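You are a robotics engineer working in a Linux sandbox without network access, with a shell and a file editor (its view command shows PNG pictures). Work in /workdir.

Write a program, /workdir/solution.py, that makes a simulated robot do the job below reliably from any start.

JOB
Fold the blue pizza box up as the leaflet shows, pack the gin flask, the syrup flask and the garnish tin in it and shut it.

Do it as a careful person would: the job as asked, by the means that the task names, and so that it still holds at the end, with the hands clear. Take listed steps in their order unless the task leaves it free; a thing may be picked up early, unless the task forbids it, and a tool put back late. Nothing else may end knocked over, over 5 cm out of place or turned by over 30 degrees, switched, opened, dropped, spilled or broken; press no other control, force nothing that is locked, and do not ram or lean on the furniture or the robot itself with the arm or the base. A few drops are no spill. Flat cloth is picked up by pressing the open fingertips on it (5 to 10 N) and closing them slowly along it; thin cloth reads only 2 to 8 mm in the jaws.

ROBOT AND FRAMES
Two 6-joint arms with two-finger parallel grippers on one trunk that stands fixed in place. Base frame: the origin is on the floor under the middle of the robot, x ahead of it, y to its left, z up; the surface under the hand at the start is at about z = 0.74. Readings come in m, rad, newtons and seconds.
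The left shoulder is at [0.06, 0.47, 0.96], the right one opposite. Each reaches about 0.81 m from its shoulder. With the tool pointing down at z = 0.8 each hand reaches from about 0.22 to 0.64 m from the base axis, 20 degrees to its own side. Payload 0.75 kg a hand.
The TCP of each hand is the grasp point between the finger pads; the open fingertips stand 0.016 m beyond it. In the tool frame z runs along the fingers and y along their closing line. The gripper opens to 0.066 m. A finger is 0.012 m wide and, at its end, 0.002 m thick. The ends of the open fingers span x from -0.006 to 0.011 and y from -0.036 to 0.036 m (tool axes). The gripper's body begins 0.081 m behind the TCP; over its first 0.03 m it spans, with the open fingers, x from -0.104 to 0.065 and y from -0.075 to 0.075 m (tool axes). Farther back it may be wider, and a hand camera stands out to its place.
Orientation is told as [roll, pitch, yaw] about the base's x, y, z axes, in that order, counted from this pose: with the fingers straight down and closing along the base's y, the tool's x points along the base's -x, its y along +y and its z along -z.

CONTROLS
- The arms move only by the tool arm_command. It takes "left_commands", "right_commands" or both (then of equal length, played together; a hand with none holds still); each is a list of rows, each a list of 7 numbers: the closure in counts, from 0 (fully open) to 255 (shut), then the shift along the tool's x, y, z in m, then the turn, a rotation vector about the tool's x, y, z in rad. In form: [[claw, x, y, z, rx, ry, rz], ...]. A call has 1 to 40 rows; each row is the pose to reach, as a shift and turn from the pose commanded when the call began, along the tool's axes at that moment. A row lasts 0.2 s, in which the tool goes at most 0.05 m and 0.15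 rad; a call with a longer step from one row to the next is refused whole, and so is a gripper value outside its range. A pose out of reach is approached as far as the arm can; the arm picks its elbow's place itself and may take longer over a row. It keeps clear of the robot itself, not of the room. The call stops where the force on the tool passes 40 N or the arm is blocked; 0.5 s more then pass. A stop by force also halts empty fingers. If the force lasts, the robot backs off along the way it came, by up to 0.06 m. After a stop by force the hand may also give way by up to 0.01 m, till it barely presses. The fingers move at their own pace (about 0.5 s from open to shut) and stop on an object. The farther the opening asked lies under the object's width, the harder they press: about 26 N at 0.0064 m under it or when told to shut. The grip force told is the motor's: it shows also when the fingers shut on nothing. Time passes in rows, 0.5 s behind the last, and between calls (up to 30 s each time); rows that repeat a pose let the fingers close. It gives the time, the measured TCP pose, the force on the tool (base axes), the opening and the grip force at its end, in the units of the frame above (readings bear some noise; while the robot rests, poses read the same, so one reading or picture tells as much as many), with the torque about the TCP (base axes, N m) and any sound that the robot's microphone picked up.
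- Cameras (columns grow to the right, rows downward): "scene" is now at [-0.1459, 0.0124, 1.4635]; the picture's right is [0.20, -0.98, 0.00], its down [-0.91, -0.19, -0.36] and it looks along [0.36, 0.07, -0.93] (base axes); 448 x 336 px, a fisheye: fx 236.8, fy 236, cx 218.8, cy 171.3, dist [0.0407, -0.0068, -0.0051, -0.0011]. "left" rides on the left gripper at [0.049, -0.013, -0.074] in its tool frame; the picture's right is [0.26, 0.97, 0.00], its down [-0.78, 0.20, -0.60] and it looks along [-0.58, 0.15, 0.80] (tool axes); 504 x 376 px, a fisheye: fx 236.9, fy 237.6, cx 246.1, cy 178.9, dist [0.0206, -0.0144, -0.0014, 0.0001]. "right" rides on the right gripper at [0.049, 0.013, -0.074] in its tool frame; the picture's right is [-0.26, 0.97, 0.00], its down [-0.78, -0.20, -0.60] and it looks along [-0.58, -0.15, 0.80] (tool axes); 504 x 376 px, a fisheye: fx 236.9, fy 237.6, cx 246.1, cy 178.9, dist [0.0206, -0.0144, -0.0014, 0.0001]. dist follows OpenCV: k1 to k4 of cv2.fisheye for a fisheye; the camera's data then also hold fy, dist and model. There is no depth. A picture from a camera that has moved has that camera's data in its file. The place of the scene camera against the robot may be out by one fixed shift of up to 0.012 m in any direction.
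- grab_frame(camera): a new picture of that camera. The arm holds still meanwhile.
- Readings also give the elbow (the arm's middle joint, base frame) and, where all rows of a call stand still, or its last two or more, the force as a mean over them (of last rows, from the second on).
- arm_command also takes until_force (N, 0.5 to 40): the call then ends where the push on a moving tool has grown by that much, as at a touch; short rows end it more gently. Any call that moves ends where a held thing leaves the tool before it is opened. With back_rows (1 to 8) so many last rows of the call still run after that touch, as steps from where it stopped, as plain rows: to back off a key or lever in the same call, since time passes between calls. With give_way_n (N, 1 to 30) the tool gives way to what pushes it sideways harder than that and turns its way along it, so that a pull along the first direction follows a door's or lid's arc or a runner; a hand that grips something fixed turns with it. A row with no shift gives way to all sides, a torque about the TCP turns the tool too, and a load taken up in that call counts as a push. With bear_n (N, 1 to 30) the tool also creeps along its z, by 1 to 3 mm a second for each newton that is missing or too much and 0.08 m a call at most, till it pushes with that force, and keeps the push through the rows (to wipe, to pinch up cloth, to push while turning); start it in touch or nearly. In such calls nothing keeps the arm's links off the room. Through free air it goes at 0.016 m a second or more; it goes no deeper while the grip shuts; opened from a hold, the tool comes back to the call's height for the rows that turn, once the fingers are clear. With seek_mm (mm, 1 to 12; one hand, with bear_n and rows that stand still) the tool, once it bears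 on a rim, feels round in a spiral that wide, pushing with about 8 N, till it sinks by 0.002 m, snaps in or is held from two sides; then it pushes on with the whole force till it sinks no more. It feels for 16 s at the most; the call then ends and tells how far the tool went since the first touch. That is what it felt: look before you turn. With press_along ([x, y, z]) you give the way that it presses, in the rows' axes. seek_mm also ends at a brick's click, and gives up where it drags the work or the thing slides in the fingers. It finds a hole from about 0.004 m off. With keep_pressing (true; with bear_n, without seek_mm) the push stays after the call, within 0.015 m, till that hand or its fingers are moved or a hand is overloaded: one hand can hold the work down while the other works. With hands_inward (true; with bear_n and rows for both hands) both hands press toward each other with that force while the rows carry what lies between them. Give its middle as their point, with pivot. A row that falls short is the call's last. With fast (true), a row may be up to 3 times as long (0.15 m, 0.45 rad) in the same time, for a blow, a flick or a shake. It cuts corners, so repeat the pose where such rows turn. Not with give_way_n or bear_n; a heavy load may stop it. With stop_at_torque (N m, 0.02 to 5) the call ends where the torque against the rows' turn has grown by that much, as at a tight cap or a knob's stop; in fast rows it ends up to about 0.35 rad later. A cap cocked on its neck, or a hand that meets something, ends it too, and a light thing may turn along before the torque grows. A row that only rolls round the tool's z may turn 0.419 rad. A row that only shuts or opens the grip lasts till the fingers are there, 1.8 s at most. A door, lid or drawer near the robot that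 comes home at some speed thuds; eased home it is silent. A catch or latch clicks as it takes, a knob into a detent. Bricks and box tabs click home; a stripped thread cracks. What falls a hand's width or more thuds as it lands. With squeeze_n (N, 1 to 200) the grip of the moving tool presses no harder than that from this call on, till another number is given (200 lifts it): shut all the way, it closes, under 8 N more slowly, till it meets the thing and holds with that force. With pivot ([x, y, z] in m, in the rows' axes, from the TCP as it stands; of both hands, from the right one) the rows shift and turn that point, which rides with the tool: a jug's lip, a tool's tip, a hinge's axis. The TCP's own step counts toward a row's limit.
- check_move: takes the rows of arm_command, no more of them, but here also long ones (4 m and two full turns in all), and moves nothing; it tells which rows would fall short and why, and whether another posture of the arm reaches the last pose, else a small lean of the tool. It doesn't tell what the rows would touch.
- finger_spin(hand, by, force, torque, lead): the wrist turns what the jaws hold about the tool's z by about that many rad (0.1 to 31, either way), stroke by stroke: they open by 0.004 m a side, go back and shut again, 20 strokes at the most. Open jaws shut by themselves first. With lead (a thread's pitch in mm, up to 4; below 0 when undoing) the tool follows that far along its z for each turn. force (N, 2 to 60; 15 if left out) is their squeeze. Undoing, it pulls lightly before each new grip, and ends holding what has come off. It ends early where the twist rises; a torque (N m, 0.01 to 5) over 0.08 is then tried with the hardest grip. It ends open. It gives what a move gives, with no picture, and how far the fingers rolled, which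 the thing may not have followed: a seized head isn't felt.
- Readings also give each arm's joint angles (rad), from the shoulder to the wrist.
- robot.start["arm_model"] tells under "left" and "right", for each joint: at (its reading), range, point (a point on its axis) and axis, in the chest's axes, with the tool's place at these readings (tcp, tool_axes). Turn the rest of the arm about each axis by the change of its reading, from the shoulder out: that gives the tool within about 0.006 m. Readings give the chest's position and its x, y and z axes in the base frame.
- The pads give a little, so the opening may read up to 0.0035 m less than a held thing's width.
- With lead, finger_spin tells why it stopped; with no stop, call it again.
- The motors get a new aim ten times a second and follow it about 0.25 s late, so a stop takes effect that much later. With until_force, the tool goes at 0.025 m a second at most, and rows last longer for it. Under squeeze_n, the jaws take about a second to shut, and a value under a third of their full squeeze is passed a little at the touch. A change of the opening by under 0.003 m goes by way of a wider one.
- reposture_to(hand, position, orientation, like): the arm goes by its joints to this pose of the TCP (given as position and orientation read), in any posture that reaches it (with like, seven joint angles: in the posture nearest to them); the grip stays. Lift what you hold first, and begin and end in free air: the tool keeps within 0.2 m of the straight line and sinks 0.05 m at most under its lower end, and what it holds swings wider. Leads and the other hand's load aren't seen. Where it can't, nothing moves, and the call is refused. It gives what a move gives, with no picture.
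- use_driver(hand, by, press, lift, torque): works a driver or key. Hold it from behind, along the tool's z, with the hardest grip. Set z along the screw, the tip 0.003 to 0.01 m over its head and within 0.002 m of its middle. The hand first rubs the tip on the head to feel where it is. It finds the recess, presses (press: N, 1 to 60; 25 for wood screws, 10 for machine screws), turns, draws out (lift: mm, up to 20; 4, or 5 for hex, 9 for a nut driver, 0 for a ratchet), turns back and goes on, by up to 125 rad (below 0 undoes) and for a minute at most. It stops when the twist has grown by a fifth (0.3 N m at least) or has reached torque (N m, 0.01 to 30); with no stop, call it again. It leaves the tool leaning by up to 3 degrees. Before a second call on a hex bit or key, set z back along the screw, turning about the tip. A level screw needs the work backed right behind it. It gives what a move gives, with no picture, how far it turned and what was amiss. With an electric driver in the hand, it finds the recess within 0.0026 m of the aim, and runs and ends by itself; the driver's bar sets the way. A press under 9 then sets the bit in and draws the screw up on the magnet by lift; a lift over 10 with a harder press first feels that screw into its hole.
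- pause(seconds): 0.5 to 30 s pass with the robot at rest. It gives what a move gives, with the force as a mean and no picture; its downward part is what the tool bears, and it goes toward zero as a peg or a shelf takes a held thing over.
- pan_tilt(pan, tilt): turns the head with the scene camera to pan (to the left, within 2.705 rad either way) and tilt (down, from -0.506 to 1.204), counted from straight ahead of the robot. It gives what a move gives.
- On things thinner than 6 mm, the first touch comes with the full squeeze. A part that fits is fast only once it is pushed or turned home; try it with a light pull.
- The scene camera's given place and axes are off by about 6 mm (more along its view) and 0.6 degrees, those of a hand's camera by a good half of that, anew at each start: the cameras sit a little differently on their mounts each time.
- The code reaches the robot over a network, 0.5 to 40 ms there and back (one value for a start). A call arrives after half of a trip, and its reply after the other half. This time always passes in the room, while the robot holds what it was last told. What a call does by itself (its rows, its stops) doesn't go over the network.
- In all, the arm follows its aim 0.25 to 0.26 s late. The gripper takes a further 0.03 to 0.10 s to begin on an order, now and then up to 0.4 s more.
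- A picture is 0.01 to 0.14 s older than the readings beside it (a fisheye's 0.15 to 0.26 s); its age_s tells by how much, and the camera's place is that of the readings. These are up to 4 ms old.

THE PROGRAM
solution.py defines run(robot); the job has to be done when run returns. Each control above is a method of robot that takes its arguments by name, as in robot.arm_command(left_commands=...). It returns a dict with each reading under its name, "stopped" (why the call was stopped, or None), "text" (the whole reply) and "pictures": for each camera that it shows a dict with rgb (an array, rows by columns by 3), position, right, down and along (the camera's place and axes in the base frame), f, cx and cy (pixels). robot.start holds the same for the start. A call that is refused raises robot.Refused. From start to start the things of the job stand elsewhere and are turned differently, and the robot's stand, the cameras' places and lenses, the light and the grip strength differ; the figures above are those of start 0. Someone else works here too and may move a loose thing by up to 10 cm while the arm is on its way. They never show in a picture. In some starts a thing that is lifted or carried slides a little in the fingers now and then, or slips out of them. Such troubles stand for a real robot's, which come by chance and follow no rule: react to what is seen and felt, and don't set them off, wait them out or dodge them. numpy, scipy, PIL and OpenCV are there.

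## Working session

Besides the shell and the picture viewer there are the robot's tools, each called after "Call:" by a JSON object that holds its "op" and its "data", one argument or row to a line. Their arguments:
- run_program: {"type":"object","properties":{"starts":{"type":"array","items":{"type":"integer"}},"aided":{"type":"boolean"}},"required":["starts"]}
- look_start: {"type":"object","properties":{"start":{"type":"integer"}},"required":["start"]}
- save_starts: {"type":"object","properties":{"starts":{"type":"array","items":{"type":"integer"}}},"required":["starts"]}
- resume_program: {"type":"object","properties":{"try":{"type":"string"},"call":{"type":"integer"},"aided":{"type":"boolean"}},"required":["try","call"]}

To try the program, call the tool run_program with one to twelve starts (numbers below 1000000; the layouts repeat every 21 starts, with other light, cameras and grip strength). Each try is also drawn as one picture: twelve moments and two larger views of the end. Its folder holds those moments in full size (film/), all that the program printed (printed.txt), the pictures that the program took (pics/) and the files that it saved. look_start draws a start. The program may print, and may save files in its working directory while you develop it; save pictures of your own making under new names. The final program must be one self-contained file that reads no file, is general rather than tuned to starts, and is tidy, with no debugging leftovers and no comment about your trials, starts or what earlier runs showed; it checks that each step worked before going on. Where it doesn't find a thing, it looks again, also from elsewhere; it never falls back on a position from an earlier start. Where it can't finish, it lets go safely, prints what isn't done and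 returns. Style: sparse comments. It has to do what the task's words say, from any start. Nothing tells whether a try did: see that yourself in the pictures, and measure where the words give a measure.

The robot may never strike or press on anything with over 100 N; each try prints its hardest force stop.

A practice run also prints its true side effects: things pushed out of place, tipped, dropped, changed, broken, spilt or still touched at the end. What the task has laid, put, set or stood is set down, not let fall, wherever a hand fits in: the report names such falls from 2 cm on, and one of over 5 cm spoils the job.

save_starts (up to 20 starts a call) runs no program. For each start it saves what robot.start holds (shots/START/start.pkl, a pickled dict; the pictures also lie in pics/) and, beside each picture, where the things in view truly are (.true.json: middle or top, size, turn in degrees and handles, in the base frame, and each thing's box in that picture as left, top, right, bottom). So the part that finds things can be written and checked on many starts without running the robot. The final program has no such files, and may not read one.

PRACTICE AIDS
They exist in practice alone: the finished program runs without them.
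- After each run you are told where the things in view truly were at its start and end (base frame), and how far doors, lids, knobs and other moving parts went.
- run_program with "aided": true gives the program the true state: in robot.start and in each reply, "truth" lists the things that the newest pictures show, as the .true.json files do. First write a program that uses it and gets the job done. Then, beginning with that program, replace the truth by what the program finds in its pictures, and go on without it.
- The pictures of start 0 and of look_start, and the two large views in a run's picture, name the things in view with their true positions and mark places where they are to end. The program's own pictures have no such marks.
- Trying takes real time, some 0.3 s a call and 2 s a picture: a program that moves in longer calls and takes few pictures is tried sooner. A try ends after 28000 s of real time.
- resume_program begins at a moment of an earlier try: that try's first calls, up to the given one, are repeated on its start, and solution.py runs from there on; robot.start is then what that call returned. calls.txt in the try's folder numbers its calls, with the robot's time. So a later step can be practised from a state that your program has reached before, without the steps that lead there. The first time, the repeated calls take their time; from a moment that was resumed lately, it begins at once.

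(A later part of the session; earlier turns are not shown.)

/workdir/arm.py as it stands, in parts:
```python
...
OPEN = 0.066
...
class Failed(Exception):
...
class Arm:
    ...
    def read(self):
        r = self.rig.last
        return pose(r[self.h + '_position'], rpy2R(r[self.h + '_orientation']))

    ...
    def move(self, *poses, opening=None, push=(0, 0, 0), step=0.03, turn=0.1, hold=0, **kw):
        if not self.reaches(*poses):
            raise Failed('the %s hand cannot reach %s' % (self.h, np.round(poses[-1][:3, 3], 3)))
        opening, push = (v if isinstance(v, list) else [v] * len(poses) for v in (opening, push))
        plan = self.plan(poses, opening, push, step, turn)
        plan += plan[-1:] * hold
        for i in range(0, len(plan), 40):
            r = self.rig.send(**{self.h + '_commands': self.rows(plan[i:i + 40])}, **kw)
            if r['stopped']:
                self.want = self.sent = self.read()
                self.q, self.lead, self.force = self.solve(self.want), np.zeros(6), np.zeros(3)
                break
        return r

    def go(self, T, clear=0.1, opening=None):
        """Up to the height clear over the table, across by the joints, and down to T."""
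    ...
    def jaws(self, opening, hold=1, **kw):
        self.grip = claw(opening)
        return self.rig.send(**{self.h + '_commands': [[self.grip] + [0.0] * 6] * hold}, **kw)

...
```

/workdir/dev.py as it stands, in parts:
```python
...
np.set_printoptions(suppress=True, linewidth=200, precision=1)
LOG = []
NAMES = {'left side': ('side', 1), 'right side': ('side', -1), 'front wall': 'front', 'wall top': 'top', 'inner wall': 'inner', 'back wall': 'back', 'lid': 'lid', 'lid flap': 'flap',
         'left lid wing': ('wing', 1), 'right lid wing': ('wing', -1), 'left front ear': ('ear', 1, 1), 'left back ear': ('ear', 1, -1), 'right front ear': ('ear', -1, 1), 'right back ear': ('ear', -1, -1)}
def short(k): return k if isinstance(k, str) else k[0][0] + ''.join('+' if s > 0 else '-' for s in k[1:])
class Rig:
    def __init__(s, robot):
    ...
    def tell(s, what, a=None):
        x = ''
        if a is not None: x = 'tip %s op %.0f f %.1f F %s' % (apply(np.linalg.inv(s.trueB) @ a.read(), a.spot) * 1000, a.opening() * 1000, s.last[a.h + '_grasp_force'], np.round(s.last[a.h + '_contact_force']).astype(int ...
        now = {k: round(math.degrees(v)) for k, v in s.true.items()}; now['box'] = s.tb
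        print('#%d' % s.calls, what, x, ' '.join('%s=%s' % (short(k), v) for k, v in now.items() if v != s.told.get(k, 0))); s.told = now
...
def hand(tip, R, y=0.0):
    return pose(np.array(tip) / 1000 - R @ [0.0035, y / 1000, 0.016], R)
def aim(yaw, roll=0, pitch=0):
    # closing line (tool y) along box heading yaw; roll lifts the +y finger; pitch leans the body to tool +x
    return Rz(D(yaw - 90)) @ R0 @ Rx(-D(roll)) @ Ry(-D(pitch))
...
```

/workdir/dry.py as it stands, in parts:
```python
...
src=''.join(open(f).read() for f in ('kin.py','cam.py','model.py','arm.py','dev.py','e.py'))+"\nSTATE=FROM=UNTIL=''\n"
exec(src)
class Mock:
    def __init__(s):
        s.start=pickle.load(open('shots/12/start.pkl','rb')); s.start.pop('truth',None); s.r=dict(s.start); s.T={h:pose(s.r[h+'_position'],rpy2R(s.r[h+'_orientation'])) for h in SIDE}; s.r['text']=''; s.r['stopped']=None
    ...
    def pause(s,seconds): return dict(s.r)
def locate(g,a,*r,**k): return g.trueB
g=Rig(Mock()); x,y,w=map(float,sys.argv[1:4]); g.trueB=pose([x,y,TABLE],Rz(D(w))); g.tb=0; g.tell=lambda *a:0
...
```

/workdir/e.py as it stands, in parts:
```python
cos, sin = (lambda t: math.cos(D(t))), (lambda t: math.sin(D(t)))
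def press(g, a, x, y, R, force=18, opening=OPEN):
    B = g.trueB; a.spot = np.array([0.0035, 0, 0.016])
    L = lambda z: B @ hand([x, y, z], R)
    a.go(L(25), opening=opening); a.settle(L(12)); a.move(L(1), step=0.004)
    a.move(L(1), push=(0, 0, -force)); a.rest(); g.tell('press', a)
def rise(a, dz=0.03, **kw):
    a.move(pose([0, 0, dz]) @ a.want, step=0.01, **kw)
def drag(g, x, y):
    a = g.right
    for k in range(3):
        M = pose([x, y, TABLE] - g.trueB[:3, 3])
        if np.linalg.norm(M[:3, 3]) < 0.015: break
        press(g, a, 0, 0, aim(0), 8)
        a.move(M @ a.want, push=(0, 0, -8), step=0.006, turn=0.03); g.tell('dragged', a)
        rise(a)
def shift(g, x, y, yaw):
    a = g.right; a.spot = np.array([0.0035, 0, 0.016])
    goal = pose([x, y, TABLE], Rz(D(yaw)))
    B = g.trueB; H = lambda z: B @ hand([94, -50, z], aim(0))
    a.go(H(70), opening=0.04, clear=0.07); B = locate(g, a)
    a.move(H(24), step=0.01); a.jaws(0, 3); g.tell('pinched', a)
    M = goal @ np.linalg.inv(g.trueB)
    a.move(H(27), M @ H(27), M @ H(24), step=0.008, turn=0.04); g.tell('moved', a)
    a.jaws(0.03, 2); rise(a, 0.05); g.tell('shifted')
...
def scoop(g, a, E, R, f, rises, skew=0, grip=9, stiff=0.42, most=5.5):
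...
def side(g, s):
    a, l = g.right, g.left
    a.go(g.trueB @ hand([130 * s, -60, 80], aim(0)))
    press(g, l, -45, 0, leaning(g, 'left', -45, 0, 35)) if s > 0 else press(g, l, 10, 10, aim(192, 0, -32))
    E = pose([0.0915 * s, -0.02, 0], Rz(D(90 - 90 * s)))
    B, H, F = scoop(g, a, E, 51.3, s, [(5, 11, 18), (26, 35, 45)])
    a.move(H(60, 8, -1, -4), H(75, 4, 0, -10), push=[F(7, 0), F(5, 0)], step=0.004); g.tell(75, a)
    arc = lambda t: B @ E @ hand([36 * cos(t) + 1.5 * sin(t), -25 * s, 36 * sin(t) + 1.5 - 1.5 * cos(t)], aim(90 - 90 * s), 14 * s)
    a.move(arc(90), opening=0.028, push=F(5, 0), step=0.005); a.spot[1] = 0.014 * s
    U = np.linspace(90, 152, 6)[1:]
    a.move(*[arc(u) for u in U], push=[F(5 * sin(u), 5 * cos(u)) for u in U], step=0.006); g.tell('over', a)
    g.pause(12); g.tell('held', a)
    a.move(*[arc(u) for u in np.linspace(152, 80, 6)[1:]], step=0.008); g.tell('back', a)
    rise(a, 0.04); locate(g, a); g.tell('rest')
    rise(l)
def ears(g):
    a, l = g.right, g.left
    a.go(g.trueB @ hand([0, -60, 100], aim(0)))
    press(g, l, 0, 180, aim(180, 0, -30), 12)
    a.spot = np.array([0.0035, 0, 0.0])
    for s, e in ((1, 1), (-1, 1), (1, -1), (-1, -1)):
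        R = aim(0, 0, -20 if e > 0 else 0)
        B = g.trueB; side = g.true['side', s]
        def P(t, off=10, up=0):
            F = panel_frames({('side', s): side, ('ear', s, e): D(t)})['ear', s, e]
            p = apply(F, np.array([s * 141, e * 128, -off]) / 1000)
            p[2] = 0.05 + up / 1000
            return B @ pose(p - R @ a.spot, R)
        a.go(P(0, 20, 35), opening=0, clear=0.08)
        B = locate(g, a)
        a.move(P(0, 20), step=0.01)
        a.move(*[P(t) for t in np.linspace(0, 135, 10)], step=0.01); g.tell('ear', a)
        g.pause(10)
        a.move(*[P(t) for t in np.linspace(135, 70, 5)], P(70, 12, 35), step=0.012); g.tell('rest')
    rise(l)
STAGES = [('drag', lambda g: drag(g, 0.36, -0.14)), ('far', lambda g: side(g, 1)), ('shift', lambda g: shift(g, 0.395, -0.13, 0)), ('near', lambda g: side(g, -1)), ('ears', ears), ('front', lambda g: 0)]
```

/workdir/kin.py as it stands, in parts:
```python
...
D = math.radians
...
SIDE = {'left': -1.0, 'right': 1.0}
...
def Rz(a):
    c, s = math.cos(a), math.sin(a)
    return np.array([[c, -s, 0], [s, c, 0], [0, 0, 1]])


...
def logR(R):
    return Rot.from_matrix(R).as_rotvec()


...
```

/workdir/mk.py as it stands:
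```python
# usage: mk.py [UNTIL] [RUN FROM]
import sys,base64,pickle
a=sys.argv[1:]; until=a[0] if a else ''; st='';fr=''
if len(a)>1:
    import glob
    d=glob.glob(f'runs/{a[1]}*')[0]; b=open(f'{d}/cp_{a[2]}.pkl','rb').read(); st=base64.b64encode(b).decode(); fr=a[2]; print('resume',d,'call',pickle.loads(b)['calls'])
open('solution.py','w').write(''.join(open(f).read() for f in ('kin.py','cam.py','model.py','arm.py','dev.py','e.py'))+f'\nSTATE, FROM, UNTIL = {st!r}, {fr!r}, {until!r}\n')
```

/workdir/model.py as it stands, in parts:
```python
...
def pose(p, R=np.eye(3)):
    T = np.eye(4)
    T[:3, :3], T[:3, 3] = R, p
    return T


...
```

```bash
cd /workdir; python3 - <<'E'
s=open('e.py').read()
s=s.replace("scoop(g, a, E, 51.3, s,","scoop(g, a, E, 51.3, 1,").replace("-25 * s, 36 * sin(t) + 1.5 - 1.5 * cos(t)], aim(90 - 90 * s), 14 * s)","-25 * s, 36 * sin(t) + 1.5 - 1.5 * cos(t)], aim(0, 0, 0 if s > 0 else 12), 14)").replace("0.014 * s","0.014")
s=s.replace("a.go(g.trueB @ hand([130 * s, -60, 80], aim(0)))","a.go(g.trueB @ hand([110 * s, -80, 80], aim(90 - 90 * s)))")
s=s.replace("aim(0, 0, -20 if e > 0 else 0)","aim(0, 0, 0 if e < 0 else -32 if s > 0 else -15)")
open('e.py','w').write(s)
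E
python3 dry.py 0.355 -0.141 -12 far shift; python3 dry.py 0.395 -0.13 0 near ears; python3 mk.py
```

```text
far ok 
   left 0.535 [1.1  0.91 1.18 0.46 0.47 2.36] [1.1  0.97 1.19 0.5  0.51 2.41]
   right 0.547 [ 0.51  0.49  1.08 -0.    0.81  2.21] [0.69 0.95 1.77 0.23 1.38 2.47]
shift ok 
   right 0.521 [ 0.59  0.53  1.27 -0.    0.89  2.16] [ 0.6   0.79  1.64 -0.    1.16  2.38]
near ok 
   left 0.575 [0.98 1.06 0.84 0.3  0.68 2.56] [0.98 1.12 0.86 0.32 0.72 2.58]
   right 0.408 [ 0.72  0.23  1.86 -0.65  0.54 -1.08] [1.16 0.51 2.09 0.29 0.83 0.14]
ears ok 
   left 0.457 [0.75 0.67 1.63 0.73 0.54 1.67] [0.75 0.74 1.63 0.79 0.59 1.75]
   right 0.580 [ 0.43  0.14  0.79 -0.    0.6   1.77] [1.09 1.08 2.3  0.68 1.1  2.55]
```

Call:
{"op": "run_program", "data": {
  "starts": [12],
  "aided": true
}}

```text
start 12: the program ran to its end; ended at 243 s after 121 calls; force stops 0; side effects: none; picture: runs/037_start12/film.png
truly, at the start (base frame, m): blue pizza box middle [0.321, -0.162, 0.741], turned 170.0 degrees; gin flask middle [0.354, 0.23, 0.751], turned 14.0 degrees; blue pizza box inside top [0.32, -0.164, 0.743], turned 170.0 degrees; syrup flask middle [0.596, 0.126, 0.751], turned 80.0 degrees; garnish tin middle [0.452, 0.112, 0.752], turned 22.0 degrees; blue pizza box front wall middle [0.342, -0.041, 0.741], turned to -0.0 degrees (shut 90.0, open 0.0); blue pizza box inner wall middle [0.352, 0.015, 0.741], turned to 0.0 degrees (shut 90.0, open 0.0); blue pizza box wall top middle [0.347, -0.013, 0.741], turned to -0.0 degrees (shut 90.0, open 0.0); blue pizza box left side middle [0.436, -0.182, 0.741], turned to 0.0 degrees (shut 90.0, open 0.0); blue pizza box right side middle [0.205, -0.142, 0.741], turned to -0.0 degrees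 (shut 90.0, open 0.0); blue pizza box left front ear middle [0.457, -0.062, 0.741], turned to -0.0 degrees (shut 90.0, open 0.0); blue pizza box right front ear middle [0.227, -0.021, 0.741], turned to -0.0 degrees (shut 90.0, open 0.0); blue pizza box back wall middle [0.299, -0.282, 0.741], turned to -0.0 degrees (shut 90.0, open 0.0); blue pizza box left back ear middle [0.415, -0.302, 0.741], turned to 0.0 degrees (shut 90.0, open 0.0); blue pizza box right back ear middle [0.184, -0.262, 0.741], turned to 0.0 degrees (shut 90.0, open 0.0); blue pizza box lid middle [0.279, -0.398, 0.741], turned to 0.0 degrees (shut 90.0, open 0.0)
truly, at the end (base frame, m): blue pizza box middle [0.369, -0.112, 0.742], turned 174.0 degrees; gin flask middle [0.354, 0.23, 0.751], turned 14.0 degrees; blue pizza box inside top [0.369, -0.114, 0.743], turned 174.0 degrees; syrup flask middle [0.596, 0.126, 0.751], turned 80.0 degrees; garnish tin middle [0.452, 0.114, 0.752], turned 21.0 degrees; blue pizza box inner wall middle [0.389, 0.066, 0.742], turned to 0.1 degrees (shut 90.0, open 0.0); blue pizza box wall top middle [0.386, 0.038, 0.742], turned to -0.1 degrees (shut 90.0, open 0.0); blue pizza box front wall middle [0.383, 0.009, 0.742], turned to 0.0 degrees (shut 90.0, open 0.0); blue pizza box right back ear middle [0.24, -0.221, 0.742], turned to 0.6 degrees (shut 90.0, open 0.0); blue pizza box left front ear middle [0.476, -0.001, 0.767], turned to 0.3 degrees (shut 90.0, open 0.0); blue pizza box right front ear middle [0.266, 0.022, 0.742], turned to 0.9 degrees (shut 90.0, open 0.0); blue pizza box right lid wing middle [0.236, -0.342, 0.742], turned to 0.1 degrees (shut 90.0, open 0.0); blue pizza box right side middle [0.253, -0.1, 0.742], turned to 0.0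 degrees (shut 90.0, open 0.0); blue pizza box back wall middle [0.356, -0.234, 0.742], turned to -0.1 degrees (shut 90.0, open 0.0); blue pizza box lid middle [0.343, -0.35, 0.741], turned to 0.0 degrees (shut 90.0, open 0.0); blue pizza box left side middle [0.463, -0.123, 0.767], turned to 83.5 degrees (shut 90.0, open 0.0)
truly, parts that move: blue pizza box front wall turns from 90 (shut) to 0 (open) degrees: -0 at the start, -0.2 to 0.2 on the way, 0 at the end; blue pizza box inner wall turns from 90 (shut) to 0 (open) degrees: 0 at the start, 0 to 0.2 on the way, 0.1 at the end; blue pizza box wall top turns from 90 (shut) to 0 (open) degrees: -0 at the start, -0.1 to -0 on the way, -0.1 at the end; blue pizza box left side turns from 90 (shut) to 0 (open) degrees: 0 at the start, 0 to 140.9 on the way, 83.5 at the end; blue pizza box right side turns from 90 (shut) to 0 (open) degrees: -0 at the start, -0 to 1.6 on the way, 0 at the end; blue pizza box left front ear turns from 90 (shut) to 0 (open) degrees: -0 at the start, -13.1 to 1.4 on the way, 0.3 at the end; blue pizza box right front ear turns from 90 (shut) to 0 (open) degrees: -0 at the start, -0 to 0.9 on the way, 0.9 at the end; blue pizza box back wall turns from 90 (shut) to 0 (open) degrees: -0 at the start, -0.2 to 0.8 on the way, -0.1 at the end
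.741, -12.0, 0)
#37 held tip [ 66.4 -41.2  23.1] op 28 f 2.3 F [ 6  0 12] s+=141 e++=-13 e+-=-13
#38 back tip [101.8 -43.3  39.5] op 28 f 0.0 F [-13 -10   3] s+=84 e++=-1 e+-=-1
  fit 41 133 corr [0.4 4.7 0.3] [-1.6 -1.5 -1.4]
#41 rest  
-- shift call 42 t 70
  fit 45 167 corr [-0.   4.2  0.4] [-1.6 -1.5 -1.1]
#47 pinched tip [ 92.2 -48.8  25.6] op 2 f 32.8 F [-1 -1  7] s+=90 box=(0.353, -0.137, 0.741, -12.0, 0)
#48 moved tip [ 92.1 -48.6  26.3] op 2 f 32.8 F [-16 -10   3] back=1 e--=1 box=(0.396, -0.128, 0.743, -1.0, 1)
#50 shifted  s+=84 back=0 box=(0.396, -0.127, 0.742, -1.0, 0)
-- near call 50 t 81
#58 press tip [12.4  7.6  3.6] op 66 f 0.1 F [ 12 -15  12] box=(0.395, -0.127, 0.741, -1.0, 0)
  fit 65 96 corr [ 0.5  4.9 -1.2] [-0.7 -1.1 -0.2]
#67 touch tip [-144.1  -18.2   -0.1] op 61 f 4.7 F [-18 -14  17] box=(0.395, -0.126, 0.741, -1.0, 0)
#68 roll tip [-141.6  -12.5    2.6] op 61 f 4.1 F [ 2 12 -4] s-=1 box=(0.396, -0.126, 0.741, 0.0, 0)
   TEXT 69 right hand out of reach, approached as far as the arm can: row 1 (row 1: the arm would meet the robot's body; short by 0.005 m and 0.0 rad)
#71 load tip [-140.8  -16.8    0.6] op 62 f 7.0 F [-23 -12  11] s+=83 s-=0 box=(0.4, -0.125, 0.741, 0.0, 0)
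#72 18 tip [-128.5  -15.    23.4] op 60 f 0.0 F [-2 -4 -8] box=(0.404, -0.124, 0.741, 1.0, 0)
#73 45 tip [-117.6  -16.3   41.9] op 60 f 0.2 F [-3 -3 -9] 
#74 75 tip [-99.3 -18.5  41.9] op 60 f 0.0 F [-10 -11   2] 
#76 over tip [-58.8 -45.2  21.6] op 28 f 0.1 F [-10  -8   4] 
#77 held tip [-56.3 -43.7  22. ] op 28 f 0.0 F [-4 -2  2] 
#78 back tip [-98.1 -41.   40.6] op 28 f 0.0 F [10  9 -5] 
  fit 81 81 corr [ 0.7  2.4 -0.7] [-1.5 -0.  -0.6]
#81 rest  
-- ears call 82 t 141
#92 press tip [  0.4 177.9   1.7] op 66 f 0.1 F [ 3 -1  4] box=(0.398, -0.12, 0.742, 2.0, 0)
  fit 95 94 corr [-2.5  2.3 -2.6] [-1.7 -0.3 -2.1]
#97 ear tip [74.3 81.  52.9] op 0 f 25.7 F [18 15 -5] s+=114 e++=1 box=(0.393, -0.121, 0.741, 1.0, 0)
#99 rest  s+=84 e++=0 box=(0.392, -0.121, 0.742, 1.0, 0)
  fit 102 84 corr [-0.7  4.9 -3.4] [-0.8 -1.4 -1.6]
#104 ear tip [-132.2   78.    50.7] op 0 f 25.6 F [ 6 14 -6] 
#106 rest  
  fit 109 64 corr [-19.3   4.5  -1.8] [-2.7 -2.6 -0.2]
#111 ear tip [ 82.6 -78.3  44.9] op 0 f 25.5 F [-11 -12   2] s+=114 e-+=1 e+-=1 box=(0.376, -0.115, 0.741, -5.0, 0)
#113 rest  s+=84 box=(0.37, -0.114, 0.742, -6.0, 0)
  fit 116 98 corr [-1.4  2.1 -1.5] [-0.8 -1.7 -1. ]
#118 ear tip [-130.7  -77.9   50.7] op 0 f 26.1 F [ -6 -11   2] 
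#120 rest  
-- front call 121 t 242
```

```bash
cd /workdir; head -32 runs/037_start12/printed.txt | cut -c1-150; python3 ov.py 037_start12 right 45 65 95 109
```

```text
-- drag call 0 t 0
#7 press tip [3.  1.2 3.2] op 66 f 0.1 F [-1  1  1] box=(0.321, -0.161, 0.741, -10.0, 0)
#8 dragged tip [4.9 1.5 3.4] op 66 f 0.1 F [-14 -12  13] box=(0.354, -0.141, 0.741, -12.0, 0)
-- far call 9 t 12
#18 press tip [-42.8  -0.4   3.9] op 66 f 0.0 F [-1  0 12] box=(0.355, -0.141, 0.741, -12.0, 0)
  fit 25 180 corr [-0.1  3.  -0.9] [-1.7 -1.2 -0.4]
#27 touch tip [141.6 -21.    0.2] op 61 f 3.2 F [22 10 -7] box=(0.355, -0.14, 0.741, -12.0, 0)
#28 roll tip [142.7 -22.6  -0.7] op 60 f 2.2 F [-14 -13   5] s+=1 box=(0.354, -0.14, 0.741, -12.0, 0)
#31 load tip [141.8 -20.   -0.1] op 61 f 4.6 F [26  9 -5] 
#32 18 tip [139.6 -20.9  14.8] op 61 f 4.4 F [ 18   4 -10] s+=17 box=(0.353, -0.141, 0.741, -12.0, 0)
#33 45 tip [126.7 -19.9  36.7] op 61 f 3.6 F [22  6 -5] s+=47
#34 75 tip [110.9 -18.2  46.3] op 61 f 2.4 F [20  8 -2] s+=68
#36 over tip [ 68.8 -40.9  25. ] op 28 f 2.0 F [10  3 12] s+=136 e++=-2 e+-=-2 box=(0.352, -0.141, 0.741, -12.0, 0)
#37 held tip [ 66.4 -41.2  23.1] op 28 f 2.3 F [ 6  0 12] s+=141 e++=-13 e+-=-13
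#38 back tip [101.8 -43.3  39.5] op 28 f 0.0 F [-13 -10   3] s+=84 e++=-1 e+-=-1
  fit 41 133 corr [0.4 4.7 0.3] [-1.6 -1.5 -1.4]
#41 rest  
-- shift call 42 t 70
  fit 45 167 corr [-0.   4.2  0.4] [-1.6 -1.5 -1.1]
#47 pinched tip [ 92.2 -48.8  25.6] op 2 f 32.8 F [-1 -1  7] s+=90 box=(0.353, -0.137, 0.741, -12.0, 0)
#48 moved tip [ 92.1 -48.6  26.3] op 2 f 32.8 F [-16 -10   3] back=1 e--=1 box=(0.396, -0.128, 0.743, -1.0, 1)
#50 shifted  s+=84 back=0 box=(0.396, -0.127, 0.742, -1.0, 0)
-- near call 50 t 81
#58 press tip [12.4  7.6  3.6] op 66 f 0.1 F [ 12 -15  12] box=(0.395, -0.127, 0.741, -1.0, 0)
  fit 65 96 corr [ 0.5  4.9 -1.2] [-0.7 -1.1 -0.2]
#67 touch tip [-144.1  -18.2   -0.1] op 61 f 4.7 F [-18 -14  17] box=(0.395, -0.126, 0.741, -1.0, 0)
#68 roll tip [-141.6  -12.5    2.6] op 61 f 4.1 F [ 2 12 -4] s-=1 box=(0.396, -0.126, 0.741, 0.0, 0)
   TEXT 69 right hand out of reach, approached as far as the arm can: row 1 (row 1: the arm would meet the robot's body; short by 0.005 m and 0.0 rad)
#71 load tip [-140.8  -16.8    0.6] op 62 f 7.0 F [-23 -12  11] s+=83 s-=0 box=(0.4, -0.125, 0.741, 0.0, 0)
#72 18 tip [-128.5  -15.    23.4] op 60 f 0.0 F [-2 -4 -8] box=(0.404, -0.124, 0.741, 1.0, 0)
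#73 45 tip [-117.6  -16.3   41.9] op 60 f 0.2 F [-3 -3 -9] 
#74 75 tip [-99.3 -18.5  41.9] op 60 f 0.0 F [-10 -11   2] 
45 167 tips [ 74.2 -54.3  74.1 114.  -53.6  73. ] read [ 73.9 -50.2  73.8 113.7 -50.2  74. ] 
65 96 tips [ -90.2  -27.4   15.8 -149.7  -28.    11.5] read [ -89.5  -22.8   15.3 -148.9  -23.1    9.9] 
95 94 tips [130.8 130.5  73.6 130.8 130.5  73.6] read [128.9 132.5  70.6 128.9 132.5  70.6] 
109 64 tips [ 144.7 -135.3   74.4  144.7 -135.3   74.4] read [ 126.2 -131.2   72.4  126.2 -131.2   72.4] 
```

View /workdir/v/a.png

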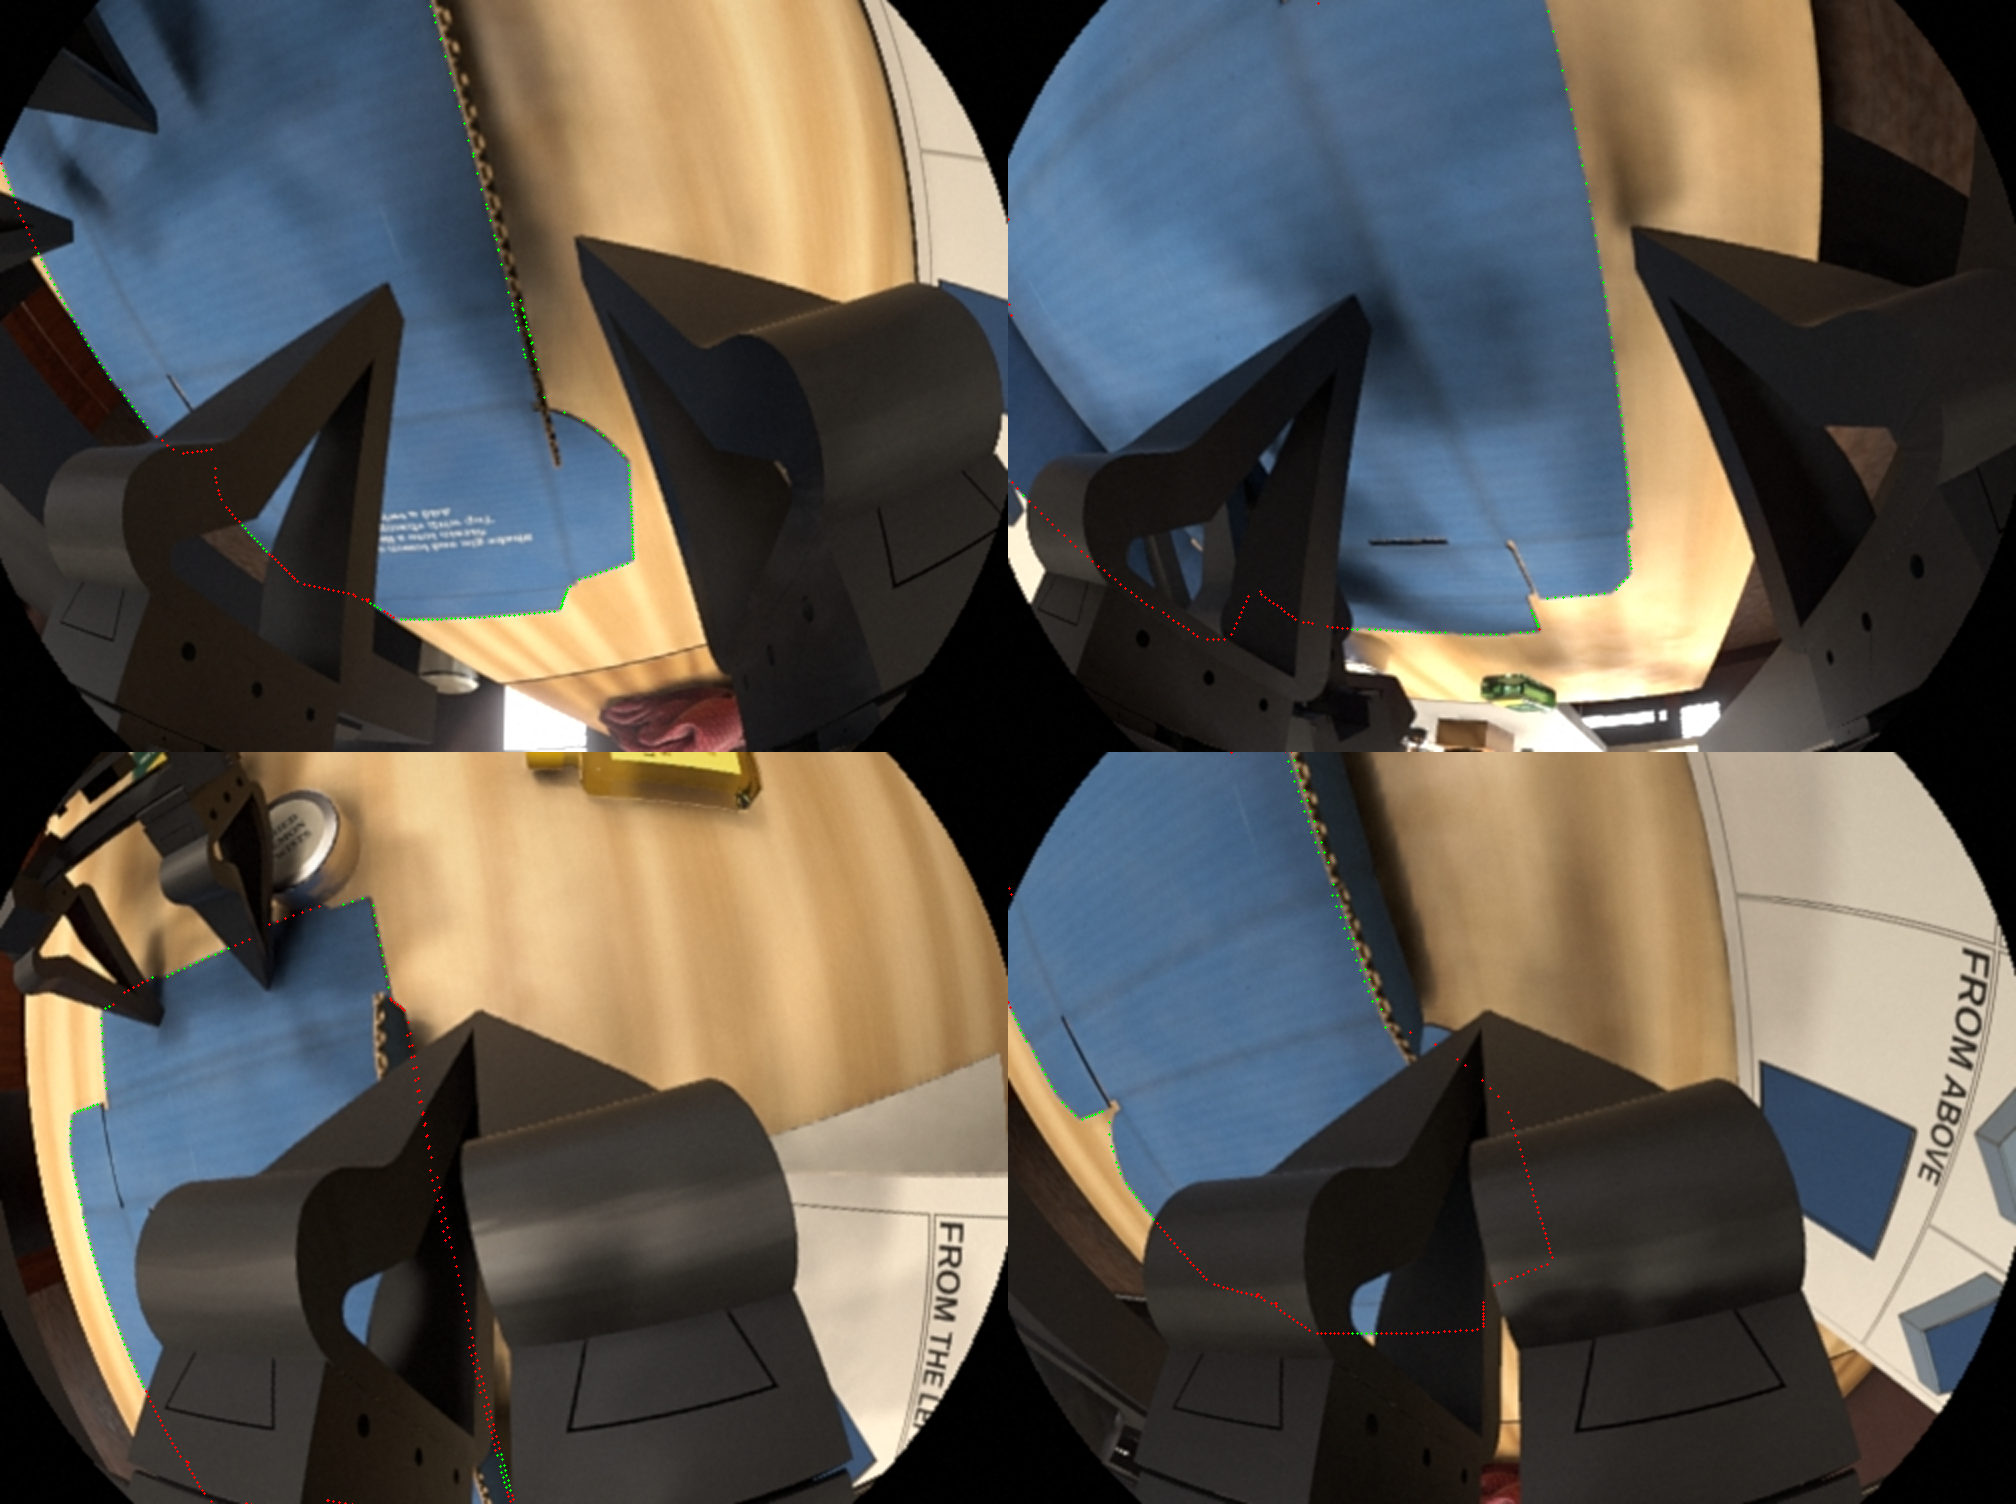

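```bash
cd /workdir; python3 - <<'E'
s=open('dev.py').read()
s=s.replace("LOG = []\n","LOG = []\nimport builtins\ndef print(*a, **k):\n    with open('out.txt', 'a') as f: builtins.print(*a, file=f, **k)\n")
open('dev.py','w').write(s)
s=open('dry.py').read()
s=s.replace("exec(src)\n","exec(src)\nprint=builtins.print\n")
open('dry.py','w').write(s)
s=open('e.py').read()
a=s.index("def ears"); b=s.index("STAGES")
s=s[:a]+'''def ears(g):
    a, l = g.right, g.left
    press(g, l, 0, 180, aim(180, 0, -30), 8)
    a.spot = np.array([0.0035, 0, 0.016])
    for s, e in ((1, 1), (-1, 1), (1, -1), (-1, -1)):
        B = g.trueB
        def P(t, z=28, x=0):
            return B @ pose([0.0915 * s, 0.0932 * e, 0], Rz(D(t * s * e))) @ hand([x * s, 33 * e, z], aim(0 if s * e > 0 else 180))
        out = 50 * math.cos(g.true['side', s])
        a.go(P(0, 65, out), opening=0.045, clear=0.065)
        B = locate(g, a)
        a.move(P(0, 28, out / 2), opening=0.036, step=0.01); a.move(P(0), opening=0, hold=3); g.tell('pinched', a)
        a.move(*[P(t) for t in np.linspace(0, 135, 10)], turn=0.09); g.tell('ear', a)
        g.pause(10)
        a.move(*[P(t) for t in np.linspace(135, 85, 5)], turn=0.12); a.jaws(0.02, 2); a.move(P(85, 65), step=0.012); g.tell('rest')
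    rise(l)
def probe(g):
    a = g.right
    a.go(hand([300, -150, 860], aim(180)))
    for lean in (5, 8, 14, 20):
        for x in range(270, 200, -5):
            T = np.linalg.inv(a.sent) @ hand([x, -150, 742], aim(180, -lean), 30)
            r = g.robot.check_move(right_commands=[[23, *map(float, T[:3, 3]), *map(float, logR(T[:3, :3]))]]); g.calls += 1
            if 'short' in r['text'] and 'body' in r['text']: print(lean, x, r['text'][:150]); break
STAGES = [('drag', lambda g: drag(g, 0.36, -0.14)), ('far', lambda g: side(g, 1)), ('shift', lambda g: shift(g, 0.41, -0.12, -8)), ('near', lambda g: side(g, -1)), ('shift2', lambda g: shift(g, 0.365, -0.195, 0)), ('ears', ears), ('front', probe)]
'''
open('e.py','w').write(s)
E
python3 dry.py 0.41 -0.12 -8 near shift2; python3 dry.py 0.365 -0.195 0 ears; python3 mk.py '' 037 shift
```

```text
near ok 
   left 0.585 [0.92 1.12 0.73 0.4  0.8  2.34] [0.92 1.18 0.74 0.42 0.84 2.36]
   right 0.434 [ 0.75  0.29  1.74 -0.57  0.57 -0.87] [1.16 0.57 2.   0.24 0.86 0.18]
shift2 ok 
   right 0.524 [ 0.51  0.53  1.25 -0.    0.89  2.08] [ 0.58  0.8   1.63 -0.    1.17  2.29]
ears ok 
   left 0.484 [0.89 0.74 1.49 0.62 0.53 1.92] [0.89 0.81 1.49 0.68 0.58 1.99]
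   right 0.569 [ 0.36  0.03  0.9  -0.    0.51 -1.21] [1.1  0.96 2.46 0.   1.32 2.36]
resume runs/037_start12 call 42
```

```bash
cd /workdir; sed -i 's/press(g, l, 10, 10, aim(192, 0, -32))/press(g, l, 10, 15, aim(198, 0, -33))/' e.py; python3 dry.py 0.41 -0.12 -8 near; python3 mk.py '' 037 shift
```

```text
near ok 
   left 0.572 [0.93 1.05 0.86 0.38 0.68 2.42] [0.93 1.11 0.88 0.4  0.72 2.45]
   right 0.434 [ 0.75  0.29  1.74 -0.57  0.57 -0.87] [1.16 0.57 2.   0.24 0.86 0.18]
resume runs/037_start12 call 42
```

Call:
{"op": "resume_program", "data": {
  "try": "037_start12",
  "call": 42,
  "aided": true
}}

```text
start 12: the program ran to its end; ended at 173 s after 59 calls; force stops 0; side effects: none; picture: runs/038_start12/film.png
truly, at the start (base frame, m): blue pizza box middle [0.321, -0.162, 0.741], turned 170.0 degrees; gin flask middle [0.354, 0.23, 0.751], turned 14.0 degrees; blue pizza box inside top [0.32, -0.164, 0.743], turned 170.0 degrees; syrup flask middle [0.596, 0.126, 0.751], turned 80.0 degrees; garnish tin middle [0.452, 0.112, 0.752], turned 22.0 degrees; blue pizza box front wall middle [0.342, -0.041, 0.741], turned to -0.0 degrees (shut 90.0, open 0.0); blue pizza box inner wall middle [0.352, 0.015, 0.741], turned to 0.0 degrees (shut 90.0, open 0.0); blue pizza box wall top middle [0.347, -0.013, 0.741], turned to -0.0 degrees (shut 90.0, open 0.0); blue pizza box left side middle [0.436, -0.182, 0.741], turned to 0.0 degrees (shut 90.0, open 0.0); blue pizza box right side middle [0.205, -0.142, 0.741], turned to -0.0 degrees (shut 90.0, open 0.0); blue pizza box left front ear middle [0.457, -0.062, 0.741], turned to -0.0 degrees (shut 90.0, open 0.0); blue pizza box right front ear middle [0.227, -0.021, 0.741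], turned to -0.0 degrees (shut 90.0, open 0.0); blue pizza box back wall middle [0.299, -0.282, 0.741], turned to -0.0 degrees (shut 90.0, open 0.0); blue pizza box left back ear middle [0.415, -0.302, 0.741], turned to 0.0 degrees (shut 90.0, open 0.0); blue pizza box right back ear middle [0.184, -0.262, 0.741], turned to 0.0 degrees (shut 90.0, open 0.0); blue pizza box lid middle [0.279, -0.398, 0.741], turned to 0.0 degrees (shut 90.0, open 0.0)
truly, at the end (base frame, m): blue pizza box middle [0.411, -0.12, 0.741], turned 172.0 degrees; gin flask middle [0.354, 0.23, 0.751], turned 14.0 degrees; blue pizza box inside top [0.411, -0.121, 0.743], turned 172.0 degrees; syrup flask middle [0.596, 0.126, 0.751], turned 80.0 degrees; garnish tin middle [0.452, 0.112, 0.752], turned 22.0 degrees; blue pizza box right front ear middle [0.313, 0.019, 0.742], turned to 0.1 degrees (shut 90.0, open 0.0); blue pizza box wall top middle [0.433, 0.03, 0.742], turned to -0.0 degrees (shut 90.0, open 0.0); blue pizza box front wall middle [0.429, 0.001, 0.742], turned to 0.0 degrees (shut 90.0, open 0.0); blue pizza box inner wall middle [0.437, 0.058, 0.742], turned to -0.0 degrees (shut 90.0, open 0.0); blue pizza box right side middle [0.295, -0.103, 0.742], turned to 0.1 degrees (shut 90.0, open 0.0); blue pizza box left back ear middle [0.487, -0.254, 0.767], turned to -0.7 degrees (shut 90.0, open 0.0); blue pizza box left front ear middle [0.522, -0.012, 0.767], turned to -0.7 degrees (shut 90.0, open 0.0); blue pizza box back wall middle [0.393, -0.241, 0.742], turned to 0.0 degrees (shut 90.0, open 0.0); blue pizza box left side middle [0.504, -0.133, 0.767], turned to 83.5 degrees (shut 90.0, open 0.0); blue pizza box left lid wing middle [0.482, -0.375, 0.742],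 turned to 0.1 degrees (shut 90.0, open 0.0); blue pizza box lid middle [0.376, -0.356, 0.742], turned to -0.1 degrees (shut 90.0, open 0.0)
truly, parts that move: blue pizza box front wall turns from 90 (shut) to 0 (open) degrees: -0 at the start, -0 to 0.1 on the way, 0 at the end; blue pizza box inner wall turns from 90 (shut) to 0 (open) degrees: 0 at the start, 0 to 0 on the way, -0 at the end; blue pizza box wall top turns from 90 (shut) to 0 (open) degrees: -0 at the start, -0 to -0 on the way, -0 at the end; blue pizza box left side turns from 90 (shut) to 0 (open) degrees: 0 at the start, 0 to 140.9 on the way, 83.5 at the end; blue pizza box right side turns from 90 (shut) to 0 (open) degrees: -0 at the start, -0 to 0.2 on the way, 0.1 at the end; blue pizza box left front ear turns from 90 (shut) to 0 (open) degrees: -0 at the start, -13.1 to -0 on the way, -0.7 at the end; blue pizza box right front ear turns from 90 (shut) to 0 (open) degrees: -0 at the start, -0 to 0.1 on the way, 0.1 at the end; blue pizza box back wall turns from 90 (shut) to 0 (open) degrees: -0 at the start, -0 to 0.7 on the way, 0 at the end
```

```bash
cd /workdir; d=$(ls -d runs/* | tail -1); echo $d; cut -c1-190 $d/out.txt
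```

```text
runs/038_start12
-- shift call 42 t 70
  fit 45 184 corr [0.1 3.9 0.4] [-1.6 -1.3 -1. ]
#47 pinched tip [ 92.3 -50.1  26.1] op 2 f 33.0 F [3 2 7] s+=90 box=(0.353, -0.136, 0.741, -12.0, 0)
#48 moved tip [ 91.7 -50.2  26.9] op 2 f 32.9 F [-15 -10   4] back=1 e--=1 box=(0.411, -0.12, 0.743, -8.0, 1)
#50 shifted  s+=84 back=0 box=(0.411, -0.12, 0.742, -8.0, 0)
-- near call 50 t 80
   TEXT 52 right hand out of reach, approached as far as the arm can: row 4 (row 4: the arm would meet the other arm; short by 0.007 m and 0.0 rad)
   TEXT 53 left hand out of reach, approached as far as the arm can: row 1 (row 1: the arm would meet the other arm; short by 0.037 m and 0.0 rad)
   TEXT 55 left hand out of reach, approached as far as the arm can: row 1 (row 1: the arm would meet the other arm; short by 0.027 m and 0.017 rad)
   TEXT 56 left hand out of reach, approached as far as the arm can: row 1 (row 1: the arm would meet the other arm; short by 0.043 m and 0.035 rad)
   TEXT 57 left hand out of reach, approached as far as the arm can: row 1 (row 1: the arm would meet the other arm; short by 0.045 m and 0.052 rad)
#60 press tip [-107.9  -22.     4.3] op 66 f 0.1 F [ 5 -5  0] box=(0.411, -0.12, 0.741, -8.0, 0)
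   TEXT 61 right hand out of reach, approached as far as the arm can: row 3 (row 3: the arm would meet the other arm; short by 0.004 m and 0.0 rad)
   TEXT 62 right hand out of reach, approached as far as the arm can: row 1 (row 1: the arm would meet the other arm; short by 0.019 m and 0.0 rad)
   TEXT 63 right hand out of reach, approached as far as the arm can: row 5 (row 5: the arm would meet the other arm; short by 0.014 m and 0.0 rad)
  fit 67 127 corr [2.1 3.3 0.3] [-0.9 -1.4 -1.5]
   TEXT 68 right hand out of reach, approached as far as the arm can: row 2 (row 2: the arm would meet the other arm; short by 0.005 m and 0.017 rad)
#69 touch tip [-132.1  -34.6  106.2] op 60 f 0.1 F [ -8 -12   0] 
#70 roll tip [-134.3  -31.5  111.6] op 60 f 0.0 F [ 8 13 -4] 
#73 load tip [-129.3  -35.6  107.6] op 60 f 0.1 F [ -8 -12   0] 
#74 18 tip [-124.2  -27.2  130.1] op 60 f 0.2 F [-3 -2 -9] 
#75 45 tip [-111.8  -28.5  147.2] op 60 f 0.0 F [-2 -1 -8] 
#76 75 tip [-96.4 -32.6 147.1] op 60 f 0.1 F [-10 -13  -3] 
#78 over tip [-58.6 -59.5 125. ] op 28 f 0.0 F [-10  -8   1] 
#79 held tip [-56.6 -58.1 125.6] op 28 f 0.1 F [-3 -3  2] 
#80 back tip [-96.1 -54.6 148.9] op 28 f 0.1 F [11 10 -1] 
  fit 83 135 corr [ 3.3  1.4 -0.7] [-1.6 -0.3 -1.7]
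#83 rest  
-- shift2 call 84 t 142
  fit 88 191 corr [-0.9  2.7 -0.7] [-2.1 -1.5 -2.1]
#90 pinched tip [ 93.2 -64.  119.6] op 0 f 25.4 F [6 3 5] 
#91 moved tip [  64.  -131.3  119. ] op 0 f 26.0 F [8 5 2] 
#93 shifted  
-- ears call 93 t 162
#101 press tip [-96.  132.1  15.3] op 66 f 0.0 F [ 5 -5 -4] 
FAILED the right hand cannot get to [ 0.5 -0.   0.8]
```

```bash
cd /workdir; python3 - <<'E'
s=open('arm.py').read()
s=s.replace("""            if r['stopped']:
""","""            if 'out of reach' in r['text']:
                raise Failed('the %s hand was held back' % self.h)
            if r['stopped']:
""")
open('arm.py','w').write(s)
s=open('e.py').read()
s=s.replace("def drag","""def park(g, a):
    s = SIDE[a.h]
    rise(a, 0.03); a.go(pose([0.33, -0.08 - 0.26 * s, 0.9], aim(90 + 90 * -s, 0, -20)), clear=0.09, opening=OPEN)
def drag""",1)
s=s.replace("""g.tell('rest')
    rise(l)
def ears""","""g.tell('rest')
    park(g, l)
def ears""")
s=s.replace("""    a = g.right; a.spot = np.array([0.0035, 0, 0.016])
    goal""","""    a = g.right; a.spot = np.array([0.0035, 0, 0.016])
    if g.left.want[1, 3] < 0: park(g, g.left)
    goal""")
open('e.py','w').write(s)
E
python3 dry.py 0.41 -0.12 -8 near shift2 ears; python3 mk.py '' 037 shift
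```

```text
near ok 
   left 0.572 [0.69 0.13 0.86 0.37 0.68 2.02] [0.93 1.11 2.02 0.4  0.81 2.45]
   right 0.434 [ 0.75  0.29  1.74 -0.57  0.57 -0.87] [1.16 0.57 2.   0.24 0.86 0.18]
shift2 ok 
   right 0.524 [ 0.51  0.53  1.25 -0.    0.89  2.08] [ 0.58  0.8   1.63 -0.    1.17  2.29]
ears the right hand cannot get to [ 0.52 -0.01  0.82] [24, 624, 445] ["raise Failed('the %s hand cannot get to %s' % (self.h, np.round(T[:3, 3], 3)))"]

   left 0.495 [0.66 0.78 1.43 0.67 0.73 1.59] [0.66 0.83 1.43 0.71 0.77 1.63]
resume runs/037_start12 call 42
```

Call:
{"op": "resume_program", "data": {
  "try": "037_start12",
  "call": 42,
  "aided": true
}}

```text
start 12: the program ran to its end; ended at 115 s after 29 calls; force stops 1, the hardest at 40 N; side effects: none; picture: runs/039_start12/film.png
truly, at the start (base frame, m): blue pizza box middle [0.321, -0.162, 0.741], turned 170.0 degrees; gin flask middle [0.354, 0.23, 0.751], turned 14.0 degrees; blue pizza box inside top [0.32, -0.164, 0.743], turned 170.0 degrees; syrup flask middle [0.596, 0.126, 0.751], turned 80.0 degrees; garnish tin middle [0.452, 0.112, 0.752], turned 22.0 degrees; blue pizza box front wall middle [0.342, -0.041, 0.741], turned to -0.0 degrees (shut 90.0, open 0.0); blue pizza box inner wall middle [0.352, 0.015, 0.741], turned to 0.0 degrees (shut 90.0, open 0.0); blue pizza box wall top middle [0.347, -0.013, 0.741], turned to -0.0 degrees (shut 90.0, open 0.0); blue pizza box left side middle [0.436, -0.182, 0.741], turned to 0.0 degrees (shut 90.0, open 0.0); blue pizza box right side middle [0.205, -0.142, 0.741], turned to -0.0 degrees (shut 90.0, open 0.0); blue pizza box left front ear middle [0.457, -0.062, 0.741], turned to -0.0 degrees (shut 90.0, open 0.0); blue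 pizza box right front ear middle [0.227, -0.021, 0.741], turned to -0.0 degrees (shut 90.0, open 0.0); blue pizza box back wall middle [0.299, -0.282, 0.741], turned to -0.0 degrees (shut 90.0, open 0.0); blue pizza box left back ear middle [0.415, -0.302, 0.741], turned to 0.0 degrees (shut 90.0, open 0.0); blue pizza box right back ear middle [0.184, -0.262, 0.741], turned to 0.0 degrees (shut 90.0, open 0.0); blue pizza box lid middle [0.279, -0.398, 0.741], turned to 0.0 degrees (shut 90.0, open 0.0)
truly, at the end (base frame, m): blue pizza box middle [0.413, -0.119, 0.742], turned 172.0 degrees; gin flask middle [0.354, 0.23, 0.751], turned 14.0 degrees; blue pizza box inside top [0.413, -0.121, 0.743], turned 172.0 degrees; syrup flask middle [0.596, 0.126, 0.751], turned 80.0 degrees; garnish tin middle [0.452, 0.112, 0.752], turned 22.0 degrees; blue pizza box right side middle [0.297, -0.102, 0.742], turned to 0.0 degrees (shut 90.0, open 0.0); blue pizza box left side middle [0.506, -0.132, 0.767], turned to 83.4 degrees (shut 90.0, open 0.0); blue pizza box front wall middle [0.43, 0.002, 0.742], turned to 0.1 degrees (shut 90.0, open 0.0); blue pizza box right back ear middle [0.28, -0.223, 0.742], turned to 0.5 degrees (shut 90.0, open 0.0); blue pizza box wall top middle [0.434, 0.031, 0.742], turned to -0.0 degrees (shut 90.0, open 0.0); blue pizza box right front ear middle [0.314, 0.019, 0.742], turned to 0.3 degrees (shut 90.0, open 0.0); blue pizza box inner wall middle [0.438, 0.059, 0.742], turned to -0.0 degrees (shut 90.0, open 0.0); blue pizza box back wall middle [0.396, -0.24, 0.742], turned to -0.0 degrees (shut 90.0, open 0.0); blue pizza box left back ear middle [0.49, -0.253, 0.767], turned to -0.7 degrees (shut 90.0, open 0.0); blue pizza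 box right lid wing middle [0.273, -0.344, 0.742], turned to 0.1 degrees (shut 90.0, open 0.0); blue pizza box lid middle [0.379, -0.356, 0.741], turned to 0.0 degrees (shut 90.0, open 0.0)
truly, parts that move: blue pizza box front wall turns from 90 (shut) to 0 (open) degrees: -0 at the start, -0 to 0.3 on the way, 0.1 at the end; blue pizza box inner wall turns from 90 (shut) to 0 (open) degrees: 0 at the start, 0 to 0 on the way, -0 at the end; blue pizza box wall top turns from 90 (shut) to 0 (open) degrees: -0 at the start, -0 to -0 on the way, -0 at the end; blue pizza box left side turns from 90 (shut) to 0 (open) degrees: 0 at the start, 0 to 91.1 on the way, 83.4 at the end; blue pizza box right side turns from 90 (shut) to 0 (open) degrees: -0 at the start, -0 to 0.2 on the way, 0 at the end; blue pizza box left front ear turns from 90 (shut) to 0 (open) degrees: -0 at the start, -0.7 to -0 on the way, -0.7 at the end; blue pizza box right front ear turns from 90 (shut) to 0 (open) degrees: -0 at the start, -0 to 0.3 on the way, 0.3 at the end; blue pizza box back wall turns from 90 (shut) to 0 (open) degrees: -0 at the start, -0 to 0.5 on the way, -0 at the end
```

```bash
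cd /workdir; d=$(ls -d runs/* | tail -1); echo $d; cut -c1-190 $d/out.txt
```

```text
runs/039_start12
-- shift call 42 t 70
  fit 47 181 corr [-3.3 12.   2. ] [-2.2 -2.2 -0.3]
#49 pinched tip [ 92.2 -41.2  27.4] op 2 f 33.0 F [2 0 6] s+=91 box=(0.351, -0.136, 0.741, -12.0, 0)
#50 moved tip [ 91.9 -41.1  27.9] op 2 f 33.1 F [-17 -11   3] box=(0.409, -0.12, 0.743, -8.0, 1)
#52 shifted  s+=84 box=(0.409, -0.12, 0.742, -8.0, 0)
-- near call 52 t 86
#62 press tip [ 9.8 12.1  3.7] op 66 f 0.1 F [ 3 -4  9] box=(0.408, -0.118, 0.741, -8.0, 0)
  fit 67 92 corr [ 1.4  6.9 -6.6] [ 0.8 -0.8 -0.5]
   STOP 69 stopped in row 2 (right hand): the force on the tool passed its limit at 40 N (the readings are from after the stop); the commanded pose is now the measured one
#69 touch tip [-145.3  -13.8   -0.1] op 64 f 0.0 F [ 1 -1  5] box=(0.409, -0.119, 0.741, -8.0, 0)
#70 roll tip [-143.1   -6.7    2. ] op 60 f 0.1 F [ 2  6 10] s+=83 box=(0.412, -0.119, 0.741, -8.0, 0)
   TEXT 71 right hand out of reach, approached as far as the arm can: row 2 (row 2: the arm would meet the robot's body; short by 0.005 m and 0.0 rad)
FAILED the right hand was held back
```

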